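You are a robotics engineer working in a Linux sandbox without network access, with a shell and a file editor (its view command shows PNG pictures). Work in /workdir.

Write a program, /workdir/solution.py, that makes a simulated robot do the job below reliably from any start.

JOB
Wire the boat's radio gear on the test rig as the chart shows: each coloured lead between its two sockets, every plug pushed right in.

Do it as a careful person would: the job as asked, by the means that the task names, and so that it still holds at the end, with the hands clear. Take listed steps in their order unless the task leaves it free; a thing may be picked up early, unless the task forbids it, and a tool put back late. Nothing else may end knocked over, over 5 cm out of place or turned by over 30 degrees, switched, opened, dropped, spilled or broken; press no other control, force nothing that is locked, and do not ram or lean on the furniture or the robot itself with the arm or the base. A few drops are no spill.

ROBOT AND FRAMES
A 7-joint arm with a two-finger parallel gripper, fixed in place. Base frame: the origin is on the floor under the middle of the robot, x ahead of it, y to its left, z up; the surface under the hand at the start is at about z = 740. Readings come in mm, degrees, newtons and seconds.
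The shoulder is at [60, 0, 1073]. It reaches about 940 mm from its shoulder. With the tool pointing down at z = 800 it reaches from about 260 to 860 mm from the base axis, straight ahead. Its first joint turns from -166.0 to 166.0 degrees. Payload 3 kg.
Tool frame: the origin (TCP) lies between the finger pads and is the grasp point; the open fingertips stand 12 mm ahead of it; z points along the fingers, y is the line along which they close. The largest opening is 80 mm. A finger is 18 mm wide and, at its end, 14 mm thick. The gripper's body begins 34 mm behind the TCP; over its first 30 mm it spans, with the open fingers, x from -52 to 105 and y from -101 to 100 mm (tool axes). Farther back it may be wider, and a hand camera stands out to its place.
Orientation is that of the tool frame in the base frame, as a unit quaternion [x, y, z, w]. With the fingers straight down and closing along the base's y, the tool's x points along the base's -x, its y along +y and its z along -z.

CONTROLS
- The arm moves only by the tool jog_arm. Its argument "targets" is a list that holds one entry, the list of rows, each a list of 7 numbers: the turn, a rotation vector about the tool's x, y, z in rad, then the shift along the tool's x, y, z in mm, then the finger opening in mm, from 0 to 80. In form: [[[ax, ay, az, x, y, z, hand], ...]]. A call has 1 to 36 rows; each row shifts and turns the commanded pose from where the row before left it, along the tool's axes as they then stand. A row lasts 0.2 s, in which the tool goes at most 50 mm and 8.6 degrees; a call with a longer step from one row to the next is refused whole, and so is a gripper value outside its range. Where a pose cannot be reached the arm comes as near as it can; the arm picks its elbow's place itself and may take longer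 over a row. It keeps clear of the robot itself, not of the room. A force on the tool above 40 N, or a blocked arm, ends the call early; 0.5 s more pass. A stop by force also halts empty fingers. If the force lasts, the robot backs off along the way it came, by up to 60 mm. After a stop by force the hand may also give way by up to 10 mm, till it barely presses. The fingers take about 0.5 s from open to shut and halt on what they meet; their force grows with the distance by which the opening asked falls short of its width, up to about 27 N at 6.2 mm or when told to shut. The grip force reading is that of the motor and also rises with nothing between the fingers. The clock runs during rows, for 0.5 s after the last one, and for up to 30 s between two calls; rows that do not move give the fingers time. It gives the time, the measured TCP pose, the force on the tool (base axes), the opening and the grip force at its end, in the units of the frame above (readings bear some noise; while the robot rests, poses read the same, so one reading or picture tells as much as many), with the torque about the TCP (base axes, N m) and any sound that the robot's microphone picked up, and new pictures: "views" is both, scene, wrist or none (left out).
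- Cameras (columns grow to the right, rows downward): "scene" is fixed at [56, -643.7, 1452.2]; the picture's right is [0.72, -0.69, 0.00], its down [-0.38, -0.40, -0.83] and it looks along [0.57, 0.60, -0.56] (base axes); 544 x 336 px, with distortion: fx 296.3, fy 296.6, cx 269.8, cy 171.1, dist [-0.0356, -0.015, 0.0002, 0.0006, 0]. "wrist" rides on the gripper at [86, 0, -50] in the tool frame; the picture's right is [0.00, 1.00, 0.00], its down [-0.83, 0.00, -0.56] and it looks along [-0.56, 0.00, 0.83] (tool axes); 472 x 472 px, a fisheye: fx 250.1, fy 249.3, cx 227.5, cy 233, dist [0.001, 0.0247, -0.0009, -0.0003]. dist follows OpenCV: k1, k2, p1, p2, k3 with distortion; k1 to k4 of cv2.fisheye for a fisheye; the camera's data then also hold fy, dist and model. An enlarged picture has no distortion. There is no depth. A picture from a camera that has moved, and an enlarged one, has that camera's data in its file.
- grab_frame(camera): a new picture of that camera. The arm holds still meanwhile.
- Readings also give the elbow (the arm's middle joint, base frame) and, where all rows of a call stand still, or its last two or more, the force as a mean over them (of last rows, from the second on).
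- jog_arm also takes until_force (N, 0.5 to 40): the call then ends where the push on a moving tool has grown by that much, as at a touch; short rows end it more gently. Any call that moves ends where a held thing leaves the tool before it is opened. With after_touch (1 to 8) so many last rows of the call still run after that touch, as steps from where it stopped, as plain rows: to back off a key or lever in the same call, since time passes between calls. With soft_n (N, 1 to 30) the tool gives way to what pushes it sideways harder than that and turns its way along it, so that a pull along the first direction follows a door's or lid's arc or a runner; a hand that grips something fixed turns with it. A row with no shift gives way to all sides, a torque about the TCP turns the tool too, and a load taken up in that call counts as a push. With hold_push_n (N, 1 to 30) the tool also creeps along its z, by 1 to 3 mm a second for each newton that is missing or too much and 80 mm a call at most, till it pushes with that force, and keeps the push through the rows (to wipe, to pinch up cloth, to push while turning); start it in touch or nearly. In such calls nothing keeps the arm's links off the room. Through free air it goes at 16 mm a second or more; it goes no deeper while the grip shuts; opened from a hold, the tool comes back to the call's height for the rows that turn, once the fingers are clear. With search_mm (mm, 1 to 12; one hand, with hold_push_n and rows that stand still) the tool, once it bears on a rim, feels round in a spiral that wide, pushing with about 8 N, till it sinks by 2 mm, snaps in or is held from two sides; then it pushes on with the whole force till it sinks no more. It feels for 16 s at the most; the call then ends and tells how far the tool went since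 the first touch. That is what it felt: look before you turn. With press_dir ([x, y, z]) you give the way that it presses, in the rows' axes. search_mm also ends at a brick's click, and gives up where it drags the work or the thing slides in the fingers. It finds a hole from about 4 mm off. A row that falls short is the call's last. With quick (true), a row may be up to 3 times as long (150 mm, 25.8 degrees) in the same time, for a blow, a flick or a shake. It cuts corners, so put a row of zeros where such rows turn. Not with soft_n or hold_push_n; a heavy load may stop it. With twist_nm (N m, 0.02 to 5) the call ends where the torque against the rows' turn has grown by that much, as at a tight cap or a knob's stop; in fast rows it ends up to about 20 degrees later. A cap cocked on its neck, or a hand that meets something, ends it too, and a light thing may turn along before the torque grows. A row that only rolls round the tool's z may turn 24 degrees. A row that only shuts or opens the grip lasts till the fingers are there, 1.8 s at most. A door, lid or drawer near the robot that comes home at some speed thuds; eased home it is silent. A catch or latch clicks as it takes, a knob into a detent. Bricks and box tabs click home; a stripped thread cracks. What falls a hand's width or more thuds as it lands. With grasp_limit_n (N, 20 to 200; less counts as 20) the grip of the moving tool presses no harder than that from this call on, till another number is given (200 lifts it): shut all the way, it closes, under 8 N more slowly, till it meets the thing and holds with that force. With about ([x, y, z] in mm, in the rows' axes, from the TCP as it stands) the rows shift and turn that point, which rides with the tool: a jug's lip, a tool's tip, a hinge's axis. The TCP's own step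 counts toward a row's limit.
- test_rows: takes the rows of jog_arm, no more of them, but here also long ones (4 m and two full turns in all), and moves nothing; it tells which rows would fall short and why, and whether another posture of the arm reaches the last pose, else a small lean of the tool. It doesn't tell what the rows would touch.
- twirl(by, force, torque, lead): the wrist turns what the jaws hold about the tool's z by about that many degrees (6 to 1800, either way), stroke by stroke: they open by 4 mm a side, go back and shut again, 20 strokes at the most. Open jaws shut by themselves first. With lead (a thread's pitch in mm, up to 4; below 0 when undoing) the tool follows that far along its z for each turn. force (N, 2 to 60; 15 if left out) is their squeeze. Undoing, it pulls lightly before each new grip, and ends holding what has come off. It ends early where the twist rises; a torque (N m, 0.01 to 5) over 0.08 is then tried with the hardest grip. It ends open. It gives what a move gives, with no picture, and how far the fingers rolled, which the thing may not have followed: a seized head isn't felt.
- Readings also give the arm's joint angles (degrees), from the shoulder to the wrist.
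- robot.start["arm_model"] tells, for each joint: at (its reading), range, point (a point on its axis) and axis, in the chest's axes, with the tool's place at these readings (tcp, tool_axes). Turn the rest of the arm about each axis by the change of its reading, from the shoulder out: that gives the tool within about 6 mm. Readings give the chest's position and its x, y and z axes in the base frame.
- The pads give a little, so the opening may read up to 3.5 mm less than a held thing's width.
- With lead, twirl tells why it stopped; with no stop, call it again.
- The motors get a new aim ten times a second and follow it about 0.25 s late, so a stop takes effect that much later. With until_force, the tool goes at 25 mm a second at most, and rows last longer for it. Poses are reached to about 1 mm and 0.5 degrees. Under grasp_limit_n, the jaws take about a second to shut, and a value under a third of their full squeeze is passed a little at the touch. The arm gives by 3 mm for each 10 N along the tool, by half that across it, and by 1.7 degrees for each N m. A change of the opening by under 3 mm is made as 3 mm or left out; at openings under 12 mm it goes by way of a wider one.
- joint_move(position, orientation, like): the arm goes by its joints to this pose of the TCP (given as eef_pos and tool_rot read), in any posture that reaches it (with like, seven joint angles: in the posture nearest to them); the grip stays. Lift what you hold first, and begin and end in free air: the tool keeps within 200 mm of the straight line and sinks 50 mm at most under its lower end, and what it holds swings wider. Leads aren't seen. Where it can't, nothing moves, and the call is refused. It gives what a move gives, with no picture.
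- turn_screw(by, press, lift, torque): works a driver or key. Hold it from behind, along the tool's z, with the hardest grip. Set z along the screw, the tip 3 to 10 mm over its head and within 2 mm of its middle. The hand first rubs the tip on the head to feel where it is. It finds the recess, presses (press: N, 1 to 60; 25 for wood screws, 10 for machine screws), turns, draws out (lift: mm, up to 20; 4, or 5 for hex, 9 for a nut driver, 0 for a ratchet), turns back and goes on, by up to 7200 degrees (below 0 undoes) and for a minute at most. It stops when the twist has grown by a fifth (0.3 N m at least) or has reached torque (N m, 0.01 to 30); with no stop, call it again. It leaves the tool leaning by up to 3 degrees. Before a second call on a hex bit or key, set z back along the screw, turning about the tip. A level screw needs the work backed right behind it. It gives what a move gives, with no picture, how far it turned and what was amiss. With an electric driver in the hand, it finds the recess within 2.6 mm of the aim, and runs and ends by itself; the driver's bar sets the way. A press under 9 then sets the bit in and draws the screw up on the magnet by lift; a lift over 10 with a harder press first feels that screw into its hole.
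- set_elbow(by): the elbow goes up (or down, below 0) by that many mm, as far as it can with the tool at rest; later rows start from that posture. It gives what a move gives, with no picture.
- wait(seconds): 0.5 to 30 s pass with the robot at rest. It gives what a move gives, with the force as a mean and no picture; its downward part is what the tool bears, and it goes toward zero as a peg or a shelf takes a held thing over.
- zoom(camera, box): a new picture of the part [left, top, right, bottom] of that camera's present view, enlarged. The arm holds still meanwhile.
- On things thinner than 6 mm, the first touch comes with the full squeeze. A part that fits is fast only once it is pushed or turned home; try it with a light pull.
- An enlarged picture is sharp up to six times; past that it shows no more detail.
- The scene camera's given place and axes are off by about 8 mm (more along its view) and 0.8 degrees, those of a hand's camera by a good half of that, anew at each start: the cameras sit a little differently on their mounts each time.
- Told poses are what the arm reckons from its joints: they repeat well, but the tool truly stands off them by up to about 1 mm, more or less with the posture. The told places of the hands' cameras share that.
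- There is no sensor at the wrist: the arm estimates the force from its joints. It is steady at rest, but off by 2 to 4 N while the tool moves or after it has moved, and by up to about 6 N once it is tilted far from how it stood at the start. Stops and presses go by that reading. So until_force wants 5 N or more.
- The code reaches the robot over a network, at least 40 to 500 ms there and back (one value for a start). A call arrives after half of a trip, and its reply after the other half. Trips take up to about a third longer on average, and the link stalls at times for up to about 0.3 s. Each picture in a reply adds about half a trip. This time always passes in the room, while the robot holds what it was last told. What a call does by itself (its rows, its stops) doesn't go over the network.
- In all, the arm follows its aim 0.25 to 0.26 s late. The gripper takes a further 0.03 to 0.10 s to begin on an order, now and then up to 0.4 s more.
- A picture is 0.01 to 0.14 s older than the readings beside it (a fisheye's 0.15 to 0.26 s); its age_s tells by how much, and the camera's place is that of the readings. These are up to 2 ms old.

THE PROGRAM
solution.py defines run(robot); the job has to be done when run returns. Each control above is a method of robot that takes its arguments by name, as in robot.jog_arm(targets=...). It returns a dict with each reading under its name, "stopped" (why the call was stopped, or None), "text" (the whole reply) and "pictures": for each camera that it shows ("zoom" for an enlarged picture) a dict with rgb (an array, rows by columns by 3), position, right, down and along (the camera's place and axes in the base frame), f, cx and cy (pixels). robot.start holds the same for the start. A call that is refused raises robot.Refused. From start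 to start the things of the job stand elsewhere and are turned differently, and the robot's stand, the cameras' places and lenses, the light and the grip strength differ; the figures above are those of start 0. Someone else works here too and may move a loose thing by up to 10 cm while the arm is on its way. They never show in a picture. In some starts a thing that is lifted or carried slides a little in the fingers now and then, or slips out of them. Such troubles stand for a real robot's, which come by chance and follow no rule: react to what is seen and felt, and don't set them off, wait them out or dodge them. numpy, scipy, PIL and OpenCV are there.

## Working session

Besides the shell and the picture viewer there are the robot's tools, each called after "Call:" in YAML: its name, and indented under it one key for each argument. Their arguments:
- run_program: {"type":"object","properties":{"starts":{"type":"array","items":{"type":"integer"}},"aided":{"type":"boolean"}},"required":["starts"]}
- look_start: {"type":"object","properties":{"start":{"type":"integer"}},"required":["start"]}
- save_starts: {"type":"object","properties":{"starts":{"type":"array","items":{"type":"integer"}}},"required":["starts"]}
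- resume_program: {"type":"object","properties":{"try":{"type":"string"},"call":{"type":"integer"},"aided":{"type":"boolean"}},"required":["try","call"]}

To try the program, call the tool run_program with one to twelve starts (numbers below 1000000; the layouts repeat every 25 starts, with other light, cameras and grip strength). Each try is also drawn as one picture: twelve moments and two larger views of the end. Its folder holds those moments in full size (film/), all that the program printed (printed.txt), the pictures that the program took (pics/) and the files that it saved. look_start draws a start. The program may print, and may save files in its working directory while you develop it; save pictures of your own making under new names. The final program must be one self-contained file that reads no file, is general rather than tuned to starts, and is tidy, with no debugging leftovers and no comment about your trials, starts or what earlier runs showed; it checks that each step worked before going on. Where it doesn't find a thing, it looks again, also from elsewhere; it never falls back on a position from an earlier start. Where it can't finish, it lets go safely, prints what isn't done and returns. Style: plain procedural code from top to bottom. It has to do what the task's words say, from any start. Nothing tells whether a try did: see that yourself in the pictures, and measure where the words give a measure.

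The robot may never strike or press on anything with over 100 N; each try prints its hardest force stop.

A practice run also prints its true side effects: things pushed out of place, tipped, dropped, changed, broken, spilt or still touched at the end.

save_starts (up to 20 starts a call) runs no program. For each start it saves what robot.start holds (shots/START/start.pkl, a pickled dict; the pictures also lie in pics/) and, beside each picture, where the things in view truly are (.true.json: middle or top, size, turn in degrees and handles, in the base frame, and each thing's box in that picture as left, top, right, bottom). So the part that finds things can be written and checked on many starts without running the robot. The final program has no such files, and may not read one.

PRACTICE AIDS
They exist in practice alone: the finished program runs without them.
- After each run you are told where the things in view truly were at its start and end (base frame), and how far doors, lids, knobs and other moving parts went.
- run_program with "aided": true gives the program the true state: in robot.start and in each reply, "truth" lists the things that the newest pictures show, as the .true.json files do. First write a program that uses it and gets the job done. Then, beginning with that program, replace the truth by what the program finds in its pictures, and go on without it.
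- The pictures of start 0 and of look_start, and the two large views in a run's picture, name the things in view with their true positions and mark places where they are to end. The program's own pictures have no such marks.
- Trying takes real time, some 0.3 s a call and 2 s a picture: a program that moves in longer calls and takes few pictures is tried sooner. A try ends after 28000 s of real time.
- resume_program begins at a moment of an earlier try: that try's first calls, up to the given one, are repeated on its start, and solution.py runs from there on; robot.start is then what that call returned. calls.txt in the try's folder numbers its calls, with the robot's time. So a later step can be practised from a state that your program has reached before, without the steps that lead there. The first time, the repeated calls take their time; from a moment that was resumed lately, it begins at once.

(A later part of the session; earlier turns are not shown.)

```bash
cd /workdir && cat src/b_see.py
```

```text
# ---------------------------------------------------------------- seeing leads

# Hue (degrees, from and to) and strength of each lead's tint against the bench, in log red/green and blue/green.
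HUES = {"red": (-10, 25, 1.5), "orange": (-55, -10, 1.15), "yellow": (-100, -55, 1.2),
        "green": (-165, -105, 0.65), "blue": (76, 135, 0.8)}
PLUG_HALF = np.array([11.0, 6.5, 6.5])
PLUG_LENGTH = 32.0
LEAD_LENGTH = 314.0
STEP = 4.0
NO_LINE = np.zeros((0, 3))


def flat_grid(xs, ys, z):
    x, y = np.meshgrid(xs, ys, indexing="ij")
    return np.stack([x, y, np.full_like(x, z, dtype=float)], -1)


def colour_maps(job, cam):
    """For each lead, how much of its colour (0 to 1) every pixel has; and where the bare bench shows."""
    if not hasattr(cam, "maps"):
        light = np.log(cv2.GaussianBlur(cam.rgb.astype(np.float32), (0, 0), 0.6) + 6.0)
        tint = np.dstack([light[..., 0] - light[..., 1], light[..., 2] - light[..., 1], light.max(2)])
        if cam.fisheye is not None and cam.place[2] > job.bench + 170:
            below = cam.place * [1, 1, 0] + flat_grid(np.arange(-40, 100, 5.0), np.arange(-100, 100, 5.0), job.bench)
            job.bench_tint = np.median(sample(cam, tint, below).reshape(-1, 3), 0)
        red, blue, bright = np.moveaxis(tint - job.bench_tint, 2, 0)
        red = red + 0.2 * bright
        hue, strength = np.degrees(np.arctan2(blue, red)), np.hypot(red, blue)
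        cam.maps = {name: np.clip(strength / full, 0, 1) * np.clip(np.minimum(hue - low, high - hue) / 4 + 0.5, 0, 1)
                    for name, (low, high, full) in HUES.items()}
        neutral = np.clip((0.34 - np.hypot(red - 0.22, blue - 0.19)) / 0.06, 0, 1)
        pale = np.clip(red + blue + 0.15 * bright, 0, None) * neutral
        width = int(0.25 * cam.focal[0]) | 1
        sheen = np.minimum(cv2.morphologyEx(cv2.blur(pale, (5, 5)), cv2.MORPH_OPEN, np.ones((width, width))), 0.3)
        cam.maps["white"] = np.clip((pale - sheen) / (0.55 - 0.7 * sheen), 0, 1)
        cam.strength = strength
        cam.bare = ((np.hypot(red - 0.02, blue - 0.03) < 0.17) & (bright > -1.2)).astype(np.float32)
    return cam.maps


def plug_edges():
    """Short pieces of the plug's rounded edges and of the sides of its sleeve, in the plug's own frame."""
    rounding, unit, pieces = 1.3, np.eye(3), []
    core = PLUG_HALF - rounding
    for k, count in enumerate((7, 4, 4)):
        for u in (unit[k - 1], -unit[k - 1]):
            for v in (unit[k - 2], -unit[k - 2]):
                pieces += [((u + v + unit[k] * t) * core, unit[k], u, v, rounding, 2 * core[k] / count)
                           for t in (np.arange(count) + 0.5) * 2 / count - 1]
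    for x, radius in ((-14.0, 3.4), (-17.0, 3.0), (-20.0, 2.6), (-23.5, 1.8)):
        pieces += [(unit[0] * x, unit[0], side, side, radius, 3.0) for side in (unit[1], -unit[1])]
    return [np.array(column) for column in zip(*pieces)]


PLUG_EDGES = plug_edges()


def outline_match(cam, colour_map, places, axes):
    """For each plug pose, how well its outline runs along the border of that colour (up to 1)."""
    points, along, face_a, face_b, radius, length = PLUG_EDGES
    sight = points - np.einsum("nji,nj->ni", axes, cam.place - places)[:, None]
    out = np.cross(along, sight / np.linalg.norm(sight, axis=2, keepdims=True))
    size = np.linalg.norm(out, axis=2) + 1e-9
    out *= (np.sign((out * (face_a + face_b)).sum(2)) / size)[..., None]
    weight = size * length * ((out * face_a).sum(2) > 0) * ((out * face_b).sum(2) > 0)
    edge = places[:, None] + (points + out * radius[:, None]) @ axes.transpose(0, 2, 1)
    out = out @ axes.transpose(0, 2, 1)
    pixel = np.linalg.norm(cam.place - places[0]) / cam.focal[0]
    step = sum(sample(cam, colour_map, edge - out * d) - sample(cam, colour_map, edge + out * d)
               for d in (1.3 * pixel, 0.6 + 1.5 * pixel, 2.6)) / 3
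    return (step * weight).sum(1) / weight.sum(1)


def fit_plug(job, views, colour, place, axes, spread, rounds=12, count=160):
    """The plug pose near a guess that best fits these pictures: (place, axes, match).

    spread gives the guess's uncertainty along the plug's axes and in yaw, pitch and roll.
    """
    spread, dice = np.array(spread, float), np.random.default_rng(0)

    def rate(change):
        turn = Rotation.from_euler("ZYX", change[:, 3:] * [1, -1, 1], degrees=True).as_matrix()
        poses = place + change[:, :3] @ axes.T, axes @ turn
        return *poses, np.mean([outline_match(cam, colour_maps(job, cam)[colour], *poses) for cam in views], 0)

    mean, cov = np.zeros(6), np.eye(6)
    for _ in range(rounds):
        trials = dice.multivariate_normal(mean, cov, count)
        merit = rate(trials * spread)[2] - 0.004 * (trials ** 2).sum(1)
        best = trials[np.argsort(-merit)[:count // 7]]
        mean, cov = best.mean(0), 0.2 * cov + 0.8 * (best - mean).T @ (best - mean) / len(best)
    return [values[0] for values in rate(mean[None] * spread)]


def seen_at(job, views, colour, points):
    """How much of a lead's colour the nearest of these pictures shows at a 2-D array of points."""
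    centres = np.array([cam.place[:2] + [50, 0] for cam in views])
    nearest = np.linalg.norm(points[..., None, :2] - centres, axis=-1).argmin(-1)
    values = np.zeros(points.shape[:2], np.float32)
    for k in np.unique(nearest):
        values[nearest == k] = sample(views[k], colour_maps(job, views[k])[colour], points)[nearest == k]
    return values


def covered(job, views, colours, points):
    """The share of these points at which any of the colours shows."""
    return np.mean(np.max([seen_at(job, views, colour, points) for colour in colours], 0) > 0.55)


def trace_cord(job, views, colour, start, heading, steps):
    """Follow a cord from a point on it, down to the bench and along it: its points, a STEP apart."""
    points, heading, hidden = [start], np.radians(heading), 0
    bends, ahead = np.radians(np.arange(-42, 43, 6.0)), np.array([3.0, 5.0, 7.0, 10.0, 13.0, 16.0])
    for _ in range(steps):
        fall = min((points[-1][2] - job.bench - 2.0) / 16, 0.3)
        ways = np.stack([np.cos(heading + bends), np.sin(heading + bends), np.full_like(bends, -fall)], -1)
        seen = seen_at(job, views, colour, points[-1] + ways[:, None] * ahead[:, None])
        merit = seen @ [0.2, 0.2, 0.2, 0.15, 0.15, 0.1] - 0.15 * abs(bends)
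        heading += bends[merit.argmax()]
        points.append(points[-1] + STEP * ways[merit.argmax()])
        hidden = hidden + 1 if merit.max() < 0.2 else 0
        if hidden > 6:
            break
    return np.array(points[:len(points) - hidden])


def cord_from(job, views, plug, steps):
    """A lead's points from the nose of a lying plug on."""
    body = plug.place + np.outer(PLUG_HALF[0] - np.arange(0, PLUG_LENGTH + 1, STEP), direction(plug.yaw))
    return np.r_[body[:-1], trace_cord(job, views, plug.colour, body[-1] - 3 * UP, plug.yaw + 180, steps)]


def on_bench(job, points):
    x, y = points[..., 0], points[..., 1]
    on_rig = (x > RIG_BLOCKS[0][0]) & (y > RIG_BLOCKS[0][2]) & (y < RIG_BLOCKS[0][3])
    return (height_at(job, points) < job.bench + 20) & (y > -690) & (y < 260) & ~on_rig


def plugs_in(job, cam, colour):
    """The plugs of one colour that a picture shows lying on the bench."""
    colour_map, z = colour_maps(job, cam)[colour], job.bench + PLUG_HALF[2]
    grid = cam.place * [1, 1, 0] + flat_grid(np.arange(-140, 250, 2.0), np.arange(-180, 180, 2.0), z)
    flat = sample(cam, colour_map, grid)
    blob = cv2.GaussianBlur(flat, (0, 0), 2.2) - 0.7 * cv2.blur(flat, (25, 25))
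    peaks = (blob > 0.28) & (blob >= cv2.dilate(blob, np.ones((9, 9)))) & on_bench(job, grid)
    turns = np.array([turned(yaw) for yaw in range(0, 360, 12)])
    shifts = flat_grid([-3.0, 0.0, 3.0], [-3.0, 0.0, 3.0], 0.0).reshape(-1, 3)
    body = flat_grid(np.arange(-8, 9, 2.0), np.arange(-4.5, 5, 1.5), 0.0)
    found = []
    for peak in grid[peaks][np.argsort(-blob[peaks])[:5]]:
        places, axes = peak + np.tile(shifts, (len(turns), 1)), np.repeat(turns, len(shifts), 0)
        k = outline_match(cam, colour_map, places, axes).argmax()
        fits = [fit_plug(job, [cam], colour, places[k], axes[k] @ turned(flip), [2.5, 1.5, 0, 8, 0, 0], 5, 70)
                for flip in (0, 180)]
        place, axes, match = max(fits, key=lambda fit: fit[2])
        filled = np.mean(sample(cam, colour_map, place + body @ axes.T) > 0.35)
        plug = SimpleNamespace(colour=colour, place=place, yaw=heading_of(axes[:, 0]), pitch=0.0, match=match * filled)
        if match > 0.4 and filled > 0.55:
            plug.match *= 1.0 if len(cord_from(job, [cam], plug, 10)) > 14 else 0.6
            found.append(plug)
    return found


def longest_cord(job, views, colour):
    """The longest line of a colour on the bench, for a lead whose plugs can't be made out."""
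    grid = flat_grid(np.arange(-440, 40, 2.0), np.arange(-690, 260, 2.0), job.bench + 2)
    flat = seen_at(job, views, colour, grid)
    ridge = cv2.GaussianBlur(flat, (0, 0), 0.8) - cv2.blur(flat, (9, 9))
    peaks = (ridge > 0.3) & (ridge >= cv2.dilate(ridge, np.ones((21, 21)))) & on_bench(job, grid)
    headings = np.arange(0, 180, 10)
    star = np.array([np.outer(np.arange(-12, 13, 2.0), direction(heading)) for heading in headings])
    best = 0, NO_LINE
    for seed in grid[peaks][np.argsort(-ridge[peaks])[:10]]:
        heading = headings[seen_at(job, views, colour, seed + star).mean(1).argmax()]
        one_way = trace_cord(job, views, colour, seed, heading, int(LEAD_LENGTH / STEP))
        other_way = trace_cord(job, views, colour, seed, heading + 180, int(LEAD_LENGTH / STEP) - len(one_way))
        line = np.r_[one_way[:0:-1], other_way]
        plain = (seen_at(job, views, colour, line[None])[0] > 0.6) & on_bench(job, line)
        if plain.sum() > best[0] and plain.mean() > 0.5:
            best = plain.sum(), line
    return best[1]


# ---------------------------------------------------------------- room for the hand

MAP_X, MAP_Y = np.arange(-460, 200, 4.0), np.arange(-860, 400, 4.0)
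# The rig's own shape, as blocks: x from and to, y from and to, height over the bench.
RIG_BLOCKS = [(-4, 100, -575, 40, 10), (1, 90, -570, 28, 45), (20, 80, -470, -115, 56),
              (16, 70, -570, -475, 76), (45, 100, -420, -365, 115)]


def map_obstacles(job, views):
    """Chart how high things may stand round the rig: space is free where the bench shows through it."""
    clear = []
    for cam in views:
        colour_maps(job, cam)
        bulky = cv2.morphologyEx(1 - cam.bare, cv2.MORPH_OPEN, np.ones((3, 3)))
        leads = cv2.dilate((np.max(list(cam.maps.values()), 0) > 0.6).astype(np.float32), np.ones((3, 3)))
        solid = cv2.morphologyEx(bulky, cv2.MORPH_CLOSE, np.ones((3, 3)))
        solid = cv2.morphologyEx(solid, cv2.MORPH_OPEN, np.ones((25, 25)))
        clear.append(1 - np.maximum(solid, bulky * (1 - leads)))
    rise = np.full((len(MAP_X), len(MAP_Y)), 400.0)
    for z in np.arange(150, -1, -5.0):
        grid = flat_grid(MAP_X, MAP_Y, job.bench + z)
        rise[np.any([sample(cam, image, grid) > 0.9 for cam, image in zip(views, clear)], 0)] = z
    rise = cv2.morphologyEx(rise, cv2.MORPH_OPEN, np.ones((3, 3)))
    x, y, _ = np.moveaxis(flat_grid(MAP_X, MAP_Y, 0.0), 2, 0)
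    rise[(x > -30) & (x < 125) & (y > -595) & (y < 60)] = 0
    rise = cv2.dilate(1.25 * rise, np.ones((4, 4)))
    for x0, x1, y0, y1, top in RIG_BLOCKS:
        rise[(x >= x0) & (x <= x1) & (y >= y0) & (y <= y1)] = top
    job.relief = job.bench + rise


def height_at(job, points):
    i = np.clip(np.rint((points[..., 0] - MAP_X[0]) / 4), 0, len(MAP_X) - 1).astype(int)
    j = np.clip(np.rint((points[..., 1] - MAP_Y[0]) / 4), 0, len(MAP_Y) - 1).astype(int)
    return job.relief[i, j]


def hand_points():
    """Points on the underside of the hand's body and of its two cameras, in the tool's frame."""
    body = [(x, y, z) for y in np.linspace(-101, 101, 35) for x, z in
            ((-21, -34), (-10, -34), (0, -34), (10, -34), (21, -34), (-25, -55), (25, -55), (-29, -80), (29, -80))]
    cameras = [(x, y, z) for y in (-18, -9, 0, 9, 18) for x, z in
               ((-52, -46), (-41, -46), (-30, -46), (80, -58), (95, -49), (107, -68))]
    return np.array(body + cameras, float)


HAND = hand_points()


def finger_points(opening):
    return np.array([(x, side * (opening / 2 + y), z) for x in (-9, 0, 9) for side in (-1, 1)
                     for y, z in ((0, 12), (7, 12), (14, 12), (25, -22))], float)


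def clearance(job, pose, opening):
    """The least height of the hand over the bench and over what stands on it (fingertips may be at the bench)."""
    place, axes = pose
    body, fingers = place + HAND @ axes.T, place + finger_points(opening) @ axes.T
    under = height_at(job, fingers)
    return min((body[:, 2] - np.maximum(height_at(job, body), job.bench + 12)).min(),
               np.where(under > job.bench + 6, fingers[:, 2] - under, 99.0).min())


def can_take(job, pose, opening):
    """True if the arm reaches a pose, the wrist turns that far, and the hand has room there."""
    yaw = heading_of(-pose[1][:, 0])
    turns = abs(yaw) < 165 and abs(yaw - heading_of(pose[0] - shoulder(job))) < 140
    reaches = stretch(job, pose) < MAX_STRETCH and np.linalg.norm((job.origin + job.frame @ pose[0])[:2]) > MIN_RADIUS
    return turns and reaches and clearance(job, pose, opening) > 3.0


def shifted(pose, x=0.0, y=0.0, z=0.0):
    return pose[0] + [x, y, z], pose[1]


def way_to(job, goal, height):
    """Poses that take the hand up to at least this height over the bench, across and down to a goal."""
    here = job.aim
    turn = Rotation.from_matrix(here[1].T @ goal[1]).as_rotvec()
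    for z in job.bench + np.arange(height, 260, 15):
        a, b = shifted(here, z=max(z - here[0][2], 0)), shifted(goal, z=max(z - goal[0][2], 0))
        across = [(a[0] + t * (b[0] - a[0]), here[1] @ Rotation.from_rotvec(t * turn).as_matrix())
                  for t in np.linspace(0, 1, 40)]
        if min(clearance(job, pose, job.opening) for pose in across) > 6.0:
            break
    way = [pose for pose, end in ((a, here), (b, goal)) if pose[0][2] > end[0][2] + 0.5]
    return way + [goal]


def within_reach(job, pose):
    """A pose for looking, drawn toward the robot if it is too far off."""
    inward = (shoulder(job) - pose[0]) * [1, 1, 0]
    while stretch(job, pose) > MAX_STRETCH - 6:
        pose = shifted(pose, *(5 * inward / np.linalg.norm(inward)))
    return pose


# ---------------------------------------------------------------- surveying the bench

def look_down(job, spots):
    """Pictures from high over these spots of the bench, taken from the nearer end of their list."""
    if abs(spots[-1][1] - job.aim[0][1]) < abs(spots[0][1] - job.aim[0][1]):
        spots = spots[::-1]
    poses = [within_reach(job, (np.array([x, y, job.bench + 190]), tool_axes(0, -10))) for x, y in spots]
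    if job.aim[0][2] < job.bench + 100:
        move(job, shifted(job.aim, z=job.bench + 110 - job.aim[0][2]))
    return [view_from(job, pose, opening=80) for pose in poses]


def seat_of(job, socket):
    """Where the middle of a plug is once it is right in."""
    return np.array([-PLUG_HALF[0], SOCKET_Y[socket], job.socket_z])


def looks_plugged(job, views, socket):
    home = seat_of(job, socket)
    cam = min(views, key=lambda cam: np.linalg.norm(cam.place - home))
    place, _, match = fit_plug(job, [cam], COLOUR_AT[socket], home, np.eye(3), [3, 1, 0, 2, 0, 3], 5, 70)
    note("plugged", socket, (place - home)[:2].round(1), round(match, 2), quiet=(match > 0.45 and place[0] > -17) if socket in job.plugged else match < 0.4)
    return match > 0.4 and abs(place[0] - home[0]) < 6.0


def loose_plugs(job, views, colour, filled):
    """The plugs of a lead that are in no socket, from left to right."""
    lying_z = job.bench + PLUG_HALF[2]
    taken = [cam.place + (seat_of(job, k) - cam.place) * (cam.place[2] - lying_z) / (cam.place[2] - job.socket_z)
             for k in filled for cam in views]
    loose = []
    for plug in sorted((p for cam in views for p in plugs_in(job, cam, colour)), key=lambda p: -p.match):
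        if plug.match > 0.36 and all(np.linalg.norm(plug.place - other) > 12 for other in taken):
            loose.append(plug)
            taken.append(plug.place)
    return sorted(loose[:2 - len(filled)], key=lambda p: -p.place[1])


def find_lead(job, views, colour):
    """A lead that isn't done: its empty sockets, loose plugs, and points with their distance from a loose end."""
    filled = [k for k in CHART[colour] if k in job.plugged]
    plugs = loose_plugs(job, views, colour, filled)
    steps = int((LEAD_LENGTH - PLUG_LENGTH) / STEP)
    lines = sorted((cord_from(job, views, plug, steps) for plug in plugs), key=len, reverse=True) + [NO_LINE] * 2
    rest = lines[1][:int(LEAD_LENGTH / STEP) + 1 - len(lines[0])][::-1]
    cord = np.r_[lines[0], rest]
    arc = np.r_[STEP * np.arange(len(lines[0])), LEAD_LENGTH - STEP * np.arange(len(rest))[::-1]]
    if filled:
        sleeve = np.array([-PLUG_LENGTH, SOCKET_Y[filled[0]], job.socket_z])
        line = trace_cord(job, views, colour, sleeve, 180, steps)[::-1]
        if len(line) > 55 or not plugs:
            cord, arc = line, LEAD_LENGTH - PLUG_LENGTH - STEP * np.arange(len(line))[::-1]
    elif len(cord) < 55:
        line = longest_cord(job, views, colour)
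        if len(line) > max(len(cord), 25):
            cord, arc = line, LEAD_LENGTH / 2 + STEP * (np.arange(len(line)) - len(line) / 2)
    return SimpleNamespace(colour=colour, filled=filled, empty=[k for k in CHART[colour] if k not in filled],
                           plugs=plugs, cord=cord, arc=arc)


def lies_under(job, views, lead, other):
    """True if, where two leads' lines meet, it is the other lead's colour that shows."""
    a, b = (cv2.resize(each.cord, None, fx=1, fy=STEP) for each in (lead, other))
    i, j = np.nonzero(np.linalg.norm(a[:, None, :2] - b[:, :2], axis=2) < 1.5)
    if not len(i):
        return False
    cam = min(views, key=lambda cam: np.linalg.norm(cam.place - a[i[0]]))
    light = np.log(cam.rgb.astype(np.float32) + 6.0)
    tint = light - light.mean(2, keepdims=True)
    shown = sample(cam, tint, ((a[i] + b[j]) / 2)[None])[0].mean(0)
    own, others = (np.linalg.norm(np.median(sample(cam, tint, line[None])[0], 0) - shown) for line in (a, b))
    note("cross", lead.colour, other.colour, len(i), round(own, 2), round(others, 2), quiet=own < others)
    return others < own


def zoom_on(job, point, half):
    """An enlarged picture of what lies within half (mm) of a point."""
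    (place, axes), lens = tool_pose(job), job.lens
    same = lens.tool[0] + lens.tool[1] @ axes.T @ (point - place)
    size = np.clip(half * lens.focal[0] / np.linalg.norm(same - lens.place), 40, 150)
    corner = np.clip(project(lens, same) - size, 0, np.array(lens.rgb.shape[1::-1]) - 2 * size - 1)
    return camera(job, job.robot.zoom(camera="wrist", box=[int(v) for v in (*corner, *(corner + 2 * size))]))


def close_views(job, point, hover, opening):
    """Enlarged pictures of a point from one side and then from the hover pose, which together give its height."""
    sides = [shifted(hover, *(side * hover[1][:, 1] + rise * UP)) for rise in (0, 35) for side in (-90, 90)]
    sides = [pose for pose in sides if can_take(job, pose, opening)][:2]
    views = []
    for pose in sorted(sides, key=lambda pose: np.linalg.norm(pose[0] - job.aim[0]))[:1] + [hover]:
        move(job, *way_to(job, pose, 70), opening=opening, rest=2)
        views.append(zoom_on(job, point, 42))
    return views
```

```bash
cd /workdir && cat src/c_do.py; cat src/dev.py; cat ev.sh sh_.sh
```

```text
# ---------------------------------------------------------------- plugging in

OPENING = 22.0
LANE_X = -180.0


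def plug_grip(job, plug, pitch, roll, depth):
    """The tool pose that takes a plug's body from the sides, with the fingertips at least depth over the bench."""
    frame = turned(plug.yaw, plug.pitch, roll)
    axes = frame @ tool_axes(0, pitch)
    place = plug.place - frame[:, 0] * (12 * np.sin(np.radians(pitch)) + 9 * np.cos(np.radians(pitch)) - 7.5)
    tips = place + finger_points(OPENING) @ axes.T
    rise = max((job.bench + depth - tips[:, 2].min()) / frame[2, 2],
               1.0 - PLUG_HALF[2] - ((tips - plug.place) @ frame[:, 2]).min())
    return place + rise * frame[:, 2], axes


def seat_pose(job, held, socket):
    """A tool pose with room for the hand at which a held plug (its pose in the tool's frame) is in, or None."""
    for roll in (0, 6, -6, 11, -11):
        axes = turned(0, 0, roll) @ held[1].T
        seat = seat_of(job, socket) - axes @ held[0], axes
        if all(can_take(job, shifted(seat, x), OPENING) for x in (-18, -8, 2)):
            return seat
    return None


def plan_grip(job, plug, socket, depth=1.0):
    """Tool poses (at the plug, at the socket) for a grip that suits both, or None."""
    for roll in (0, 7, -7, 14, -14):
        for pitch in (10, 6, 14, 18, 22, 2, 28):
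            grip = plug_grip(job, plug, pitch, roll, depth)
            held = grip[1].T @ (plug.place - grip[0]), tool_axes(0, pitch).T
            seat = can_take(job, grip, OPENING) and seat_pose(job, held, socket)
            if seat:
                return grip, seat
    return None


def missed_near(job, colour, point, within):
    return sum(np.linalg.norm(miss[:2] - point[:2]) < within for miss in job.misses[colour])


def can_pick(job, plug, socket):
    return not missed_near(job, plug.colour, plug.place, 12) and plan_grip(job, plug, socket) is not None


def holds_plug(job):
    return 9.0 < job.reading["finger_gap"] < 15.0


def land(job, pose):
    """Come down to a pose from a little over it, stopping at a touch. Gives how far off the pose the tool ends."""
    move(job, *(shifted(pose, z=z) for z in (5, 3, 2, 1, 0)), step=4, rest=1, until_force=9)
    return tool_pose(job)[0] - pose[0]


def let_go(job, opening=OPENING):
    move(job, opening=opening, rest=3, pressing=True)
    move(job, shifted(job.aim, -3, z=36), step=12)


def study_plug(job, plug, hover):
    """A close picture of a loose plug and its exact pose, since its cord may hold it tilted."""
    views = close_views(job, plug.place, hover, OPENING)
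    fits = [fit_plug(job, views, plug.colour, plug.place + rise * UP, turned(plug.yaw, pitch),
                     [4, 3, 2, 8, 9, 9], 14, 200) for pitch, rise in ((0, 0.0), (-20, 3.5), (-40, 8.0))]
    place, axes, match = max(fits, key=lambda fit: fit[2])
    note("close", plug.colour, len(views), (place - plug.place).round(1), Rotation.from_matrix(axes).as_euler("ZYX", degrees=True).round(0), round(plug.yaw), [round(float(f[2]), 2) for f in fits])
    return views[-1], SimpleNamespace(colour=plug.colour, place=place, yaw=heading_of(axes[:, 0]),
                                      pitch=np.degrees(np.arcsin(axes[2, 0])), match=match)


def pick_up(job, plug, socket):
    """Take a loose plug. Gives the tool's poses at the plug and for its socket, or None."""
    cam, plug = study_plug(job, plug, within_reach(job, shifted(plan_grip(job, plug, socket)[0], z=60)))
    frame = turned(plug.yaw, plug.pitch)
    beside = flat_grid(np.arange(-14, 10, 1.0), np.r_[-28:-9, 10:29.0], job.bench + 2) @ turned(plug.yaw).T
    top = flat_grid(np.arange(-9, 10, 1.0), np.arange(-4, 5, 1.0), PLUG_HALF[2]) @ frame.T
    cords_beside = covered(job, [cam], CHART, plug.place * [1, 1, 0] + beside) > 0.02
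    cord_on_top = cords_beside and covered(job, [cam], CHART.keys() - {plug.colour}, plug.place + top) > 0.12
    plan = plan_grip(job, plug, socket, 4.2 if cords_beside else 1.0)
    # Plugged cords stand off the bench near their sockets, and a fingertip on one would lever its plug out.
    if plug.match < 0.41 or plan is None or cord_on_top or (cords_beside and plug.place[0] > -100 and job.plugged):
        note("no pick", plan is None, cord_on_top, cords_beside)
        return None
    grip, seat = plan
    move(job, *way_to(job, shifted(grip, z=22), 38), step=25)
    off = land(job, grip)
    if np.linalg.norm(off) < 2.5:
        move(job, opening=0.0, rest=4)
    note("grip", cords_beside, off.round(1), job.reading["finger_gap"], job.reading["finger_force"], "stretch", round(stretch(job, grip)), Rotation.from_matrix(grip[1] @ tool_axes(0)).as_euler("ZYX", degrees=True).round(0))
    if not holds_plug(job):
        let_go(job)
        return None
    return grip, shifted(seat, off @ frame[:, 0], z=off @ frame[:, 2])


def push_in(job, seat, **search):
    """Push the held plug along its pin. Gives how far short of its seat it ends, 0 if it was heard to snap in."""
    move(job, rest=5, pressing=True, hold_push_n=28, press_dir=[float(v) for v in job.aim[1][0]], **search)
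    job.aim = tool_pose(job)
    note("push", (seat[0] - job.aim[0]).round(1), job.heard, job.reading["finger_gap"], job.reading.get("the tool went since the first touch"), str(job.reading["stopped"])[17:60], "stretch", round(stretch(job, seat)))
    return 0.0 if "snap" in job.heard else abs(seat[0][0] - job.aim[0][0])


def insert(job, seat):
    """From just before its socket, feel for the hole with the held plug and push it home. True if it went in."""
    for width in (5, 9):
        short = push_in(job, seat, search_mm=width)
        found = short < 7.5
        if found and short > 0.0 and holds_plug(job):
            short = push_in(job, seat)
        if short < 1.5 or not holds_plug(job):
            break
        move(job, shifted(job.aim, seat[0][0] - 17 - job.aim[0][0]), step=3, rest=1)
        move(job, shifted(seat, -17), step=3, rest=1)
        if found:
            break
    return short < 1.5 and holds_plug(job)


def plug_in(job, plug, socket):
    """Take a loose plug to its socket; if it won't go in, lay it back. True if it is in."""
    poses = pick_up(job, plug, socket)
    if poses is None:
        job.misses[plug.colour].append(plug.place)
        return False
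    grip, seat = poses
    way = way_to(job, shifted(seat, -65, z=28), 55) + [shifted(seat, -17, z=28), shifted(seat, -17)]
    arrived = move(job, *way, step=20, rest=1, until_force=14)
    if arrived and holds_plug(job) and insert(job, seat):
        let_go(job)
        return check_socket(job, socket)
    note("failed", arrived, job.reading["finger_gap"])
    if holds_plug(job):
        move(job, *way_to(job, shifted(grip, z=4), 55), step=20, until_force=12)
        if job.setbacks[plug.colour]:
            job.misses[plug.colour].append(plug.place)
    let_go(job)
    return False


def gap_at(job, socket):
    """How far a plug's body stands off its socket's face, or None if no plug is seen in that socket."""
    home = seat_of(job, socket)
    move(job, *way_to(job, within_reach(job, (home + [5, 0, 80], tool_axes(0, 5))), 100), opening=OPENING, rest=2)
    cam = zoom_on(job, home, 32)
    place, _, match = fit_plug(job, [cam], COLOUR_AT[socket], home, np.eye(3), [3, 1, 0.1, 2, 1, 6], 14, 200)
    back = np.arange(-5.0, 12.0, 0.1)
    underside = flat_grid(-2 * PLUG_HALF[0] - back, place[1] + np.arange(-9, 9, 0.2), home[2] - PLUG_HALF[2] + 0.5)
    seen = sample(cam, cam.strength, underside)
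    width = 0.2 * (seen > 0.5 * np.median(seen[:20, 30:60])).sum(1)
    gap = back[0] + 0.1 * (width > 10.5).sum()
    note("gap", socket, round(gap, 1), (place - home).round(1), round(match, 2))
    return gap if match > 0.33 and gap < 9.0 and max(place[0] - home[0], abs(place[1] - home[1])) < 3.0 else None


def take_plugged(job, socket, gap):
    """Grip a plug that stands in its socket, gap short of home. Gives the tool's pose for home if it is held."""
    lying = SimpleNamespace(place=np.array([LANE_X, SOCKET_Y[5], job.bench + PLUG_HALF[2]]), yaw=0.0, pitch=0.0)
    plan = plan_grip(job, lying, socket)
    if plan is None:
        return None
    move(job, *way_to(job, shifted(plan[1], -gap, z=25), 60), opening=OPENING)
    if np.linalg.norm(land(job, shifted(plan[1], -gap))) < 2.5:
        move(job, opening=0.0, rest=4)
    return plan[1] if holds_plug(job) else None


def check_socket(job, socket):
    """See whether a plug is in a socket, and push it home again if it stands proud. True if it is right in."""
    job.right_in.discard(socket)
    gap = gap_at(job, socket)
    for _ in range(2):
        if gap is None or gap < 1.2:
            break
        seat = take_plugged(job, socket, gap)
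        if seat:
            push_in(job, seat)
        let_go(job)
        gap = gap_at(job, socket)
    job.plugged.discard(socket)
    if gap is not None:
        job.plugged.add(socket)
        if gap < 2.0:
            job.right_in.add(socket)
    return socket in job.right_in


# ---------------------------------------------------------------- laying a lead out by its cord

CORD_OPENING = 18.0


def free_lane(job, leads, lead):
    """The y nearest to its sockets at which a loose lead can lie behind the plugged ones and clear of the others."""
    lanes = np.arange(130, -620, -10.0)
    x, y, _ = np.vstack([NO_LINE] + [other.cord for other in leads if other is not lead]).T
    crowd = np.clip((np.where(x > LANE_X - 65, 85, 65) - abs(y - lanes[:, None])) / 20, 0, 1) @ (x < LANE_X + 20)
    ground = flat_grid(LANE_X - np.arange(-10, 180, 4.0), np.arange(-70, 71, 4.0), 0.0)
    blocked = np.array([np.mean(height_at(job, ground + [0, lane, 0]) > job.bench + 12) for lane in lanes])
    wanted = SOCKET_Y[lead.empty].mean() + 15 * job.moves[lead.colour] * (-1) ** job.moves[lead.colour]
    return lanes[np.argmin(abs(lanes - wanted) / 100 + 0.3 * crowd + 200 * blocked)]


def plan_lay(job, leads, lead, i):
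    """For a grip at a cord's point i: (heading of what will hang, its length, the turn to give it, its tip's goal)."""
    along = heading_of(lead.cord[i - 3] - lead.cord[i + 3])
    if not lead.filled:
        toward = along + 90 * np.sign((lead.cord.mean(0) - lead.cord[i] + [3, 0, 0]) @ direction(along + 90))
        length = LEAD_LENGTH / 2 - 7 + abs(lead.arc[i] - LEAD_LENGTH / 2)
        return toward, length, wrap(-toward), np.array([LANE_X, free_lane(job, leads, lead), 0.0])
    anchor = SOCKET_Y[lead.filled[0]]
    side = np.sign(SOCKET_Y[lead.empty[0]] - anchor)
    heading = side * (70, 40, 90)[job.moves[lead.colour] % 3]
    others = np.vstack([np.zeros((1, 3))] + [other.cord for other in leads if other is not lead])
    tips = [np.array([x, anchor + side * y, 0.0]) for x in (-170, -150) for y in (95, 60, 120, 25)]
    room = [min(np.linalg.norm((others - tip + 20 * direction(heading))[:, :2], axis=1).min(), 40)
            - 10 * missed_near(job, lead.colour, tip, 40) for tip in tips]
    bend = wrap(lead.plugs[0].yaw - along) if lead.plugs else 0.0
    return along + bend / 2, lead.arc[i] + 5, wrap(heading - along - bend), tips[np.argmax(room)]


def cord_grips(job, views, lead):
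    """The points at which a cord can be taken, best first: at its middle, or near the loose end of a plugged lead."""
    best = 60.0 if lead.filled else LEAD_LENGTH / 2
    pads = flat_grid(np.arange(-10, 11, 2.0), np.r_[-24:-5:2, 6:25:2.0], 0.0)
    costs = {}
    for i in range(3, len(lead.cord) - 3):
        if PLUG_LENGTH + 12 < lead.arc[i] < best + 85:
            point, along = lead.cord[i], heading_of(lead.cord[i + 3] - lead.cord[i - 3])
            clutter = covered(job, views, CHART, point + pads @ turned(along).T)
            costs[i] = (abs(lead.arc[i] - best) / 12 + clutter * (150 if point[0] > -100 and job.plugged else 50)
                        + 5 * missed_near(job, lead.colour, point, 28))
    return sorted(costs, key=costs.get)


def cord_route(job, leads, lead, i, flip):
    """Tool poses that take a cord at its point i, lift the loose part off the bench and trail it down again."""
    toward, length, turn, tip = plan_lay(job, leads, lead, i)
    yaw = wrap(heading_of(lead.cord[i - 3] - lead.cord[i + 3]) + flip)
    low = job.bench + 12.8
    grip = np.array([*lead.cord[i][:2], low])
    up = grip + (length + 30) * UP + (0.0 if lead.filled else 0.45 * length) * direction(toward)
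    up[0] = np.clip(up[0], LANE_X - 50, max(grip[0], -75))
    places = [up] + [tip - back * length * direction(toward + turn) + (low + 4 + high * length) * UP for back, high in
                     ((0, 1.15), (0.07, 0.92), (0.3, 0.72), (0.7, 0.32), (0.92, 0.12), (1, 0))]
    if lead.filled:
        sleeve = np.array([-PLUG_LENGTH, SOCKET_Y[lead.filled[0]], low + SOCKET_RISE])
        slack = 0.9 * (LEAD_LENGTH - PLUG_LENGTH - lead.arc[i])
        places = [sleeve + (place - sleeve) * min(slack / np.linalg.norm(place - sleeve), 1) for place in places]
        places[-1][2] = low + 4
    route = [(grip, tool_axes(yaw)), within_reach(job, (places[0], tool_axes(yaw)))]
    route += [(place, tool_axes(yaw + turn)) for place in places[1:]]
    fits = abs(yaw + turn) < 180 and all(can_take(job, pose, CORD_OPENING) for pose in route)
    return route if fits else None


def holds_cord(job):
    return 1.0 < job.reading["finger_gap"] < 5.0


def take_cord(job, colour, grip):
    """Look closely at a cord and pinch it, on the bench or where it arches over it. True if it is held."""
    point = np.array([*grip[0][:2], job.bench + 2])
    views = close_views(job, point + 8 * UP, within_reach(job, shifted(grip, z=70)), CORD_OPENING)
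    aside, rise = np.meshgrid(np.arange(-24, 24.1, 0.5), np.arange(0, 50, 1.0))
    spots = point + aside[..., None] * grip[1][:, 1] + rise[..., None] * UP
    seen = np.min([np.mean([seen_at(job, [cam], colour, spots + along * grip[1][:, 0]) for along in (-3, 0, 3)], 0)
                   for cam in views], 0)
    merit = cv2.GaussianBlur(seen, (0, 0), 1.5, sigmaY=0.8) - 0.008 * abs(aside) - 0.004 * rise
    best = np.unravel_index(merit.argmax(), merit.shape)
    note("cord", colour, len(views), point.round(), round(heading_of(-grip[1][:, 0])), round(float(seen[best]), 2), aside[best], rise[best])
    if seen[best] < 0.5:
        return False
    grip = np.array([*spots[best][:2], max(grip[0][2], spots[best][2] + 6)]), grip[1]
    move(job, shifted(grip, z=20), step=25)
    off = land(job, grip)
    if np.linalg.norm(off) < 5.0:
        move(job, opening=0.0, rest=4)
    note("pinch", off.round(1), job.reading["finger_gap"])
    if not holds_cord(job):
        let_go(job, CORD_OPENING)
    return holds_cord(job)


def lay_out(job, views, leads, lead):
    """Lay a lead's loose plugs where they are easy to take and out of the way of other cords. True if it was moved."""
    routes = (cord_route(job, leads, lead, i, flip) for i in cord_grips(job, views, lead) for flip in (0, 180))
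    route = next((route for route in routes if route), None)
    if route is None:
        note("no route", lead.colour)
        return False
    if not take_cord(job, lead.colour, route[0]):
        job.misses[lead.colour].append(route[0][0])
        return False
    carried = (move(job, route[1], step=15, until_force=10) and holds_cord(job)
               and move(job, *route[2:-2], step=15, **({"until_force": 10} if lead.filled else {})) and holds_cord(job))
    note("lay", carried, job.reading["finger_gap"], route[-1][0].round(), round(heading_of(-route[-1][1][:, 0])))
    if carried:
        move(job, *route[-2:], step=10, until_force=10)
        job.misses[lead.colour].clear()
        job.moves[lead.colour] += 1
    elif holds_cord(job):
        move(job, (np.array([*route[0][0][:2], job.bench + 20]), job.aim[1]), step=15, until_force=12)
        job.misses[lead.colour].append(route[0][0])
    let_go(job, CORD_OPENING)
    return carried


def unplug(job, leads, lead):
    """Pull a half-plugged lead out again and lay it clear of the rig, where its cord can untwist."""
    socket = lead.filled[0]
    seat = take_plugged(job, socket, 0.0)
    if seat and move(job, shifted(seat, -20), step=2, rest=1) and holds_plug(job):
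        job.plugged.discard(socket)
        job.right_in.discard(socket)
        job.moves[lead.colour], job.tugs[lead.colour] = 1, 0
        job.misses[lead.colour].clear()
        down = shifted(seat, LANE_X, free_lane(job, leads, lead) - SOCKET_Y[socket], 11 - SOCKET_RISE)
        way = [shifted(seat, -40, z=60), shifted(seat, -160, z=140), shifted(down, -110, z=150)]
        move(job, *way, step=15, until_force=14)
        if holds_plug(job):
            move(job, shifted(down, z=40), down, step=10, until_force=12)
    note("unplug", lead.colour, job.reading["finger_gap"], socket in job.plugged)
    let_go(job)


# ---------------------------------------------------------------- choosing the next step

def first_plug(job, lead):
    """(plug, socket) to do next for a lead, or None if its plugs can't be taken as they lie."""
    if len(lead.plugs) < len(lead.empty):
        return None
    pairs = list(zip(lead.plugs, lead.empty))
    # The plug that opens the cord's loop goes first, so that the cord is never crossed over itself.
    if SOCKET_Y[lead.empty].mean() < np.mean([plug.place[1] for plug in lead.plugs]):
        pairs.reverse()
    return pairs[0] if can_pick(job, *pairs[0]) else None


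def off_lane(lead):
    """How far a lead lies to the side of its sockets."""
    return abs(lead.cord[:, 1].mean() - SOCKET_Y[lead.empty].mean())


def in_the_way(other, lead):
    """True if a cord lies where a lead's plugs are to be carried, or where its loop is to lie."""
    span = np.r_[SOCKET_Y[lead.empty], [plug.place[1] for plug in lead.plugs]]
    x, y, _ = other.cord.T
    return ((x > LANE_X + 15) & (y > span.min() - 45) & (y < span.max() + 45)).any()


def to_lay_out(job, views, leads, lead):
    """The loose leads to lay out before this one is plugged in, the topmost first."""
    loose = [other for other in leads
             if not other.filled and job.moves[other.colour] < 3 and job.setbacks[other.colour] < 6]
    wanted = [other for other in loose if other is not lead and in_the_way(other, lead)]
    lane_off = abs(free_lane(job, leads, lead) - SOCKET_Y[lead.empty].mean())
    ill_placed = lead.cord[:, 0].max() > LANE_X + 35 or off_lane(lead) > max(100, lane_off + 50)
    if not first_plug(job, lead) or (ill_placed and job.moves[lead.colour] < 3):
        wanted.append(lead)
    for below in wanted + [lead]:
        for other in loose:
            if other is not below and lies_under(job, views, below, other):
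                wanted = [other] + [each for each in wanted if each is not other]
    return wanted


def next_step(job, views, leads):
    """Plug in one plug, or lay out one lead. A half-plugged lead is finished before another is begun."""
    plans = []
    for lead in leads:
        if lead.filled:
            wanted, cost = [] if first_plug(job, lead) else [lead], -10.0
        else:
            wanted = to_lay_out(job, views, leads, lead)
            cost = len(wanted) + off_lane(lead) / 150
        plans.append((cost + 3.0 * max(job.setbacks[lead.colour] - 2, 0), lead, wanted))
    _, lead, wanted = min(plans, key=lambda plan: plan[0])
    note("PLAN", " ".join(f"{l.colour[0]}{c:.1f}:{''.join(w.colour[0] for w in ws)}" for c, l, ws in plans))
    if wanted and job.tugs[wanted[0].colour] >= 2 and lead.filled:
        unplug(job, leads, lead)
        progress = False
    elif wanted:
        lead = wanted[0]
        job.tugs[lead.colour] += len(lead.filled)
        progress = lay_out(job, views, leads, lead) and job.moves[lead.colour] < 4
    else:
        progress = plug_in(job, *first_plug(job, lead))
    if not progress:
        job.setbacks[lead.colour] += 1
        note("SETBACK", lead.colour)


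# ---------------------------------------------------------------- the job

NEAR_ROW = [(-135, 60), (-135, -145), (-135, -350), (-135, -555)]
FAR_ROW = [(-270, 120), (-270, -120), (-270, -360), (-270, -600)]


def survey(job, views):
    """The pictures used and the leads that are not done yet, looking from further back if one isn't fully seen."""
    for socket in [k for k in COLOUR_AT if looks_plugged(job, views, k) != (k in job.plugged)]:
        check_socket(job, socket)
    colours = [colour for colour, sockets in CHART.items()
               if set(sockets) - job.plugged and job.setbacks[colour] < 12]
    leads = [find_lead(job, views, colour) for colour in colours]
    if any(len(lead.cord) < 55 or sum(plug.match > 0.5 for plug in lead.plugs) < len(lead.empty) for lead in leads):
        views = views + look_down(job, FAR_ROW)
        leads = [find_lead(job, views, colour) for colour in colours]
    note("SCENE", sorted(job.plugged), " ".join(l.colour[0] + str(len(l.cord)) + "".join(f"({p.place[0]:.0f},{p.place[1]:.0f},{p.yaw:.0f}|{p.match:.2f})" for p in l.plugs) for l in leads))
    for lead in leads:
        job.setbacks[lead.colour] += len(lead.cord) < 8
    return views, leads


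def wire(job):
    """Survey and take a step, over and over, till every lead is plugged in or given up."""
    for _ in range(80):
        views, leads = survey(job, look_down(job, NEAR_ROW))
        if not leads:
            return
        seen = [lead for lead in leads if len(lead.cord) >= 8]
        if seen:
            next_step(job, views, seen)


def do_job(job):
    if not any(find_rig(job) and measure_rig(job) for _ in range(3)):
        print("The rig's sockets were not found.")
        return
    views = look_down(job, NEAR_ROW) + look_down(job, FAR_ROW)
    job.lens = views[0]
    map_obstacles(job, views)
    for _ in range(3):
        wire(job)
        plugged = sorted(job.plugged)
        for socket in plugged:
            check_socket(job, socket)
        if len(job.plugged) == len(plugged):
            break
    move(job, *way_to(job, (np.array([-260, SOCKET_Y[5], job.bench + 200]), tool_axes(0)), 120), opening=80)


def give_up(job):
    """Set down whatever is held, and lift the hand clear."""
    job.aim = tool_pose(job)
    if holds_plug(job) or holds_cord(job):
        move(job, shifted(job.aim, z=job.bench + 18 - job.aim[0][2]), step=10, until_force=9)
    move(job, opening=max(job.opening, OPENING), rest=3)
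    move(job, shifted(job.aim, z=max(job.bench + 200 - job.aim[0][2], 0)), step=15)


def run(robot):
    job = new_job(robot)
    try:
        do_job(job)
    except robot.Refused as refusal:
        print(f"The robot refused a call: {refusal}")
        give_up(job)
    for socket, colour in sorted(COLOUR_AT.items()):
        if socket not in job.right_in:
            print(f"Not done: the {colour} lead is not right in the {SOCKET_NAMES[socket]} socket.")
    print("setbacks", sum(job.setbacks.values()), "moves", sum(job.moves.values()))

import pickle as _pickle, traceback as _tb
_NOTES=[]; _PICS=[]
def note(*a,quiet=False):
    if quiet: return
    s=' '.join(str(x) for x in a); _NOTES.append(f'[{_STATE["n"]}|{len(_PICS)}] '+s)
_STATE={'n':0,'job':None}
class _Proxy:
    def __init__(s,r): s._r=r; s.start=r.start; s.Refused=r.Refused; s.calls=[]
    def __getattr__(s,k):
        f=getattr(s._r,k)
        def g(**kw):
            out=f(**kw); _STATE['n']+=1
            s.calls.append((k,kw,{a:b for a,b in out.items() if a!='pictures'}))
            if out.get('stopped'): note('STOPPED',out['stopped'])
            return out
        return g
_camera=camera
def camera(job,reply):
    c=_camera(job,reply); c.n=_STATE['n']; c.idx=len(_PICS); c.frame=(job.origin.copy(),job.frame.copy()); c.bench=job.bench
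    _PICS.append(dict(vars(c))); return c
_run=run
def run(robot):
    p=_Proxy(robot)
    try: _run(p)
    except Exception: note(_tb.format_exc()); print('CRASH'); raise
    finally:
        _pickle.dump({'pics':_PICS,'calls':p.calls},open('log.pkl','wb'))
        open('notes.txt','w').write('\n'.join(_NOTES)+'\n')
for d in "$@"; do python3 an.py $d | head -1 | sed 's/rig.*|//'; grep -E "FORCED|unplug|SETBACK|no route|no pick|failed|lay False|passed its|Traceback|Error" $d/notes.txt | sed 's/|[0-9]*\]//; s/\[//' | cut -c1-28 | tr '\n' ';' | sed 's/SETBACK /S-/g; s/  */ /g'; echo; done
# notes of a run between two calls: sh sh_.sh run a b [width]
grep -v " cross \|sank and bears.*measured one$\|PLAN" runs/$1/notes.txt | awk -F'[][|]' -v a=$2 -v b=$3 '$2>=a && $2<=b' | sed 's/  it sank.*//; s/  */ /g' | cut -c1-${4:-150}
```

```bash
cd /workdir && sh sh_.sh 018_start45 0 200 190 | head -90
```

```text
[10|10] rig [477.2 644.5 0. ] 45.07 762.1 mount [-5.91 -4.3 0.47 -0.06 -0.21 0.07] 50 0.22
[23|22] SCENE [] r79(-145,15,-16|0.79)(-160,-35,-16|0.78) y79(-20,136,31|0.70)(7,91,30|0.71) w79(-84,-161,8|0.79)(-76,-214,6|0.77) o79(-43,-38,-16|0.76)(-59,-87,-20|0.75) b79(-99,-551,-3|0.7
[27|24] cord green 2 [-233. -252. 741.] 46 1.0 2.0 0.0
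[30|24] pinch [ 0.5 -0.4 -0.2] 1.7
[32|24] lay True 1.5 [-331. -450. 756.] 90
[40|28] SCENE [] r79(-145,15,-15|0.79)(-160,-35,-16|0.77) y79(-21,136,31|0.68)(7,91,30|0.71) w79(-84,-161,8|0.78)(-76,-214,5|0.76) o79(-43,-38,-17|0.74)(-59,-87,-19|0.76) b79(-99,-551,-3|0.7
[44|30] cord blue 2 [-231. -566. 741.] 83 1.0 1.5 0.0
[47|30] pinch [-0.2 0.1 -0.4] 1.5
[49|30] lay True 1.3 [-331. -580. 756.] 90
[57|34] SCENE [] r79(-145,16,-15|0.78)(-160,-34,-16|0.77) y79(-21,136,32|0.69)(6,91,30|0.71) w79(-84,-161,8|0.79)(-76,-213,6|0.76) o79(-43,-38,-16|0.72)(-59,-87,-18|0.77) b79(-203,-543,3|0.6
[61|36] close green 2 [ 0.4 -0.1 0.6] [-2. -1. 5.] -1 [0.7, 0.7, 0.46]
[64|36] grip False [ 0.6 0.3 -0.7] 12.2 43.1 stretch 529 [ -2. -15. 0.]
[66|36] push [ 0.6 -0. -0.5] snap 12.2 [5.0, 5.0, 0.5]
[70|37] gap 11 -0.2 [0.4 0.3 0. ] 0.76
[74|41] SCENE [11] r79(-144,16,-15|0.77)(-160,-34,-16|0.76) y79(-21,136,32|0.68)(6,91,29|0.70) w79(-84,-161,8|0.80)(-77,-213,6|0.78) o79(-43,-37,-16|0.73)(-60,-87,-20|0.75) b79(-203,-543,3|0
[78|43] close green 2 [-0.1 1. 0.8] [105. -2. 1.] 106 [0.66, 0.66, 0.42]
[81|43] grip False [ 0.2 0. -0.3] 12.2 42.7 stretch 552 [105. -12. 0.]
[83|43] push [ 1.8 0. -1.6] snap 12.2 [5.4, 5.7, 0.7]
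[87|44] gap 8 0.5 [-0. 0.3 0. ] 0.72
[91|48] SCENE [8, 11] r79(-145,16,-15|0.78)(-160,-34,-15|0.77) y79(-21,136,31|0.70)(7,91,30|0.71) w79(-84,-161,7|0.80)(-77,-213,5|0.76) o79(-43,-38,-17|0.74)(-60,-87,-18|0.75) b79(-203,-543,
[95|50] cord white 2 [-216. -198. 741.] 85 0.77 1.5 1.0
[98|50] pinch [ 0.2 0.5 -0.3] 1.7
[100|50] lay True 1.5 [-331. -260. 756.] 90
[108|54] SCENE [8, 11] r79(-145,16,-15|0.77)(-160,-34,-15|0.77) y79(-21,135,31|0.69)(7,91,30|0.72) w79(-208,-206,10|0.74)(-195,-281,9|0.74) o79(-43,-37,-17|0.75)(-59,-87,-17|0.75) b79(-203,-
[112|56] close white 2 [ 1.4 -0.3 0.4] [8. 1. 2.] 9 [0.4, 0.4, 0.3]
[112|56] no pick False False False
[112|56] SETBACK white
[117|60] SCENE [8, 11] r79(-145,16,-16|0.77)(-160,-34,-15|0.76) y79(-21,136,32|0.70)(7,91,29|0.71) w79(-209,-206,10|0.75)(-194,-281,9|0.75) o79(-43,-38,-17|0.74)(-59,-87,-17|0.76) b79(-203,-
[121|62] cord white 2 [-332. -260. 741.] 90 0.85 1.0 0.0
[124|62] pinch [ 0.1 -0.3 0.4] 1.9
[126|62] lay True 1.9 [-331. -280. 756.] 90
[134|66] SCENE [8, 11] r79(-145,16,-16|0.78)(-160,-34,-16|0.77) y79(-21,136,31|0.69)(7,91,30|0.72) w79(-207,-233,1|0.71)(-197,-303,14|0.80) o79(-43,-38,-17|0.75)(-59,-87,-18|0.74) b79(-203,-
[138|68] close white 2 [0.7 2.3 0.7] [5. 2. 1.] 1 [0.37, 0.37, 0.27]
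[138|68] no pick False False False
[138|68] SETBACK white
[143|72] SCENE [8, 11] r79(-145,16,-16|0.77)(-160,-34,-15|0.77) y79(-21,135,31|0.69)(6,91,30|0.70) w79(-207,-232,2|0.70)(-197,-302,14|0.81) o79(-43,-37,-16|0.74)(-59,-88,-20|0.75) b79(-203,-
[147|74] cord white 2 [-332. -280. 741.] 89 0.84 1.0 1.0
[150|74] pinch [ 0.2 -0.1 0. ] 2.1
[152|74] lay True 1.9 [-331. -230. 756.] 90
[160|78] SCENE [8, 11] r79(-145,16,-15|0.77)(-160,-34,-16|0.76) y79(-21,136,31|0.70)(6,92,29|0.71) w79(-204,-199,-8|0.78)(-198,-275,2|0.77) o79(-43,-37,-17|0.76)(-59,-87,-18|0.76) b79(-203,-
[164|80] close white 2 [-0.2 -0.5 1. ] [0. 0. 2.] 2 [0.38, 0.38, 0.27]
[164|80] no pick False False False
[164|80] SETBACK white
[169|84] SCENE [8, 11] r79(-145,16,-16|0.76)(-160,-34,-15|0.75) y79(-21,136,32|0.69)(7,91,29|0.71) w79(-205,-200,-9|0.76)(-198,-275,3|0.74) o79(-43,-37,-16|0.75)(-59,-87,-17|0.76) b79(-204,-
[173|86] cord blue 2 [-331. -580. 741.] 89 1.0 1.5 0.0
[176|86] STOPPED stopped in row 1: the force on the tool passed its limit at 40 N (the readings are from after the stop); the commanded pose is now the measured one
[176|86] pinch [-0.1 0.3 -0.2] 6.5
[178|86] SETBACK blue
[183|90] SCENE [8, 11] r79(-145,16,-15|0.78)(-160,-34,-16|0.76) y79(-21,136,31|0.69)(7,92,29|0.71) w79(-205,-200,-8|0.78)(-198,-276,2|0.75) o79(-43,-37,-17|0.74)(-60,-87,-17|0.75) b79(-205,-
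[187|92] cord blue 2 [-322. -608. 741.] -43 1.0 -0.5 0.0
[190|92] pinch [-0.1 -0.2 -0.2] 1.5
[192|92] lay True 1.5 [-361. -430. 756.] -90
[200|96] SCENE [8, 11] r79(-145,16,-15|0.77)(-160,-34,-16|0.77) y79(-21,136,31|0.69)(7,92,29|0.72) w79(-205,-200,-9|0.77)(-198,-275,3|0.76) o79(-43,-37,-17|0.75)(-60,-87,-18|0.74) b71(-210,-
```

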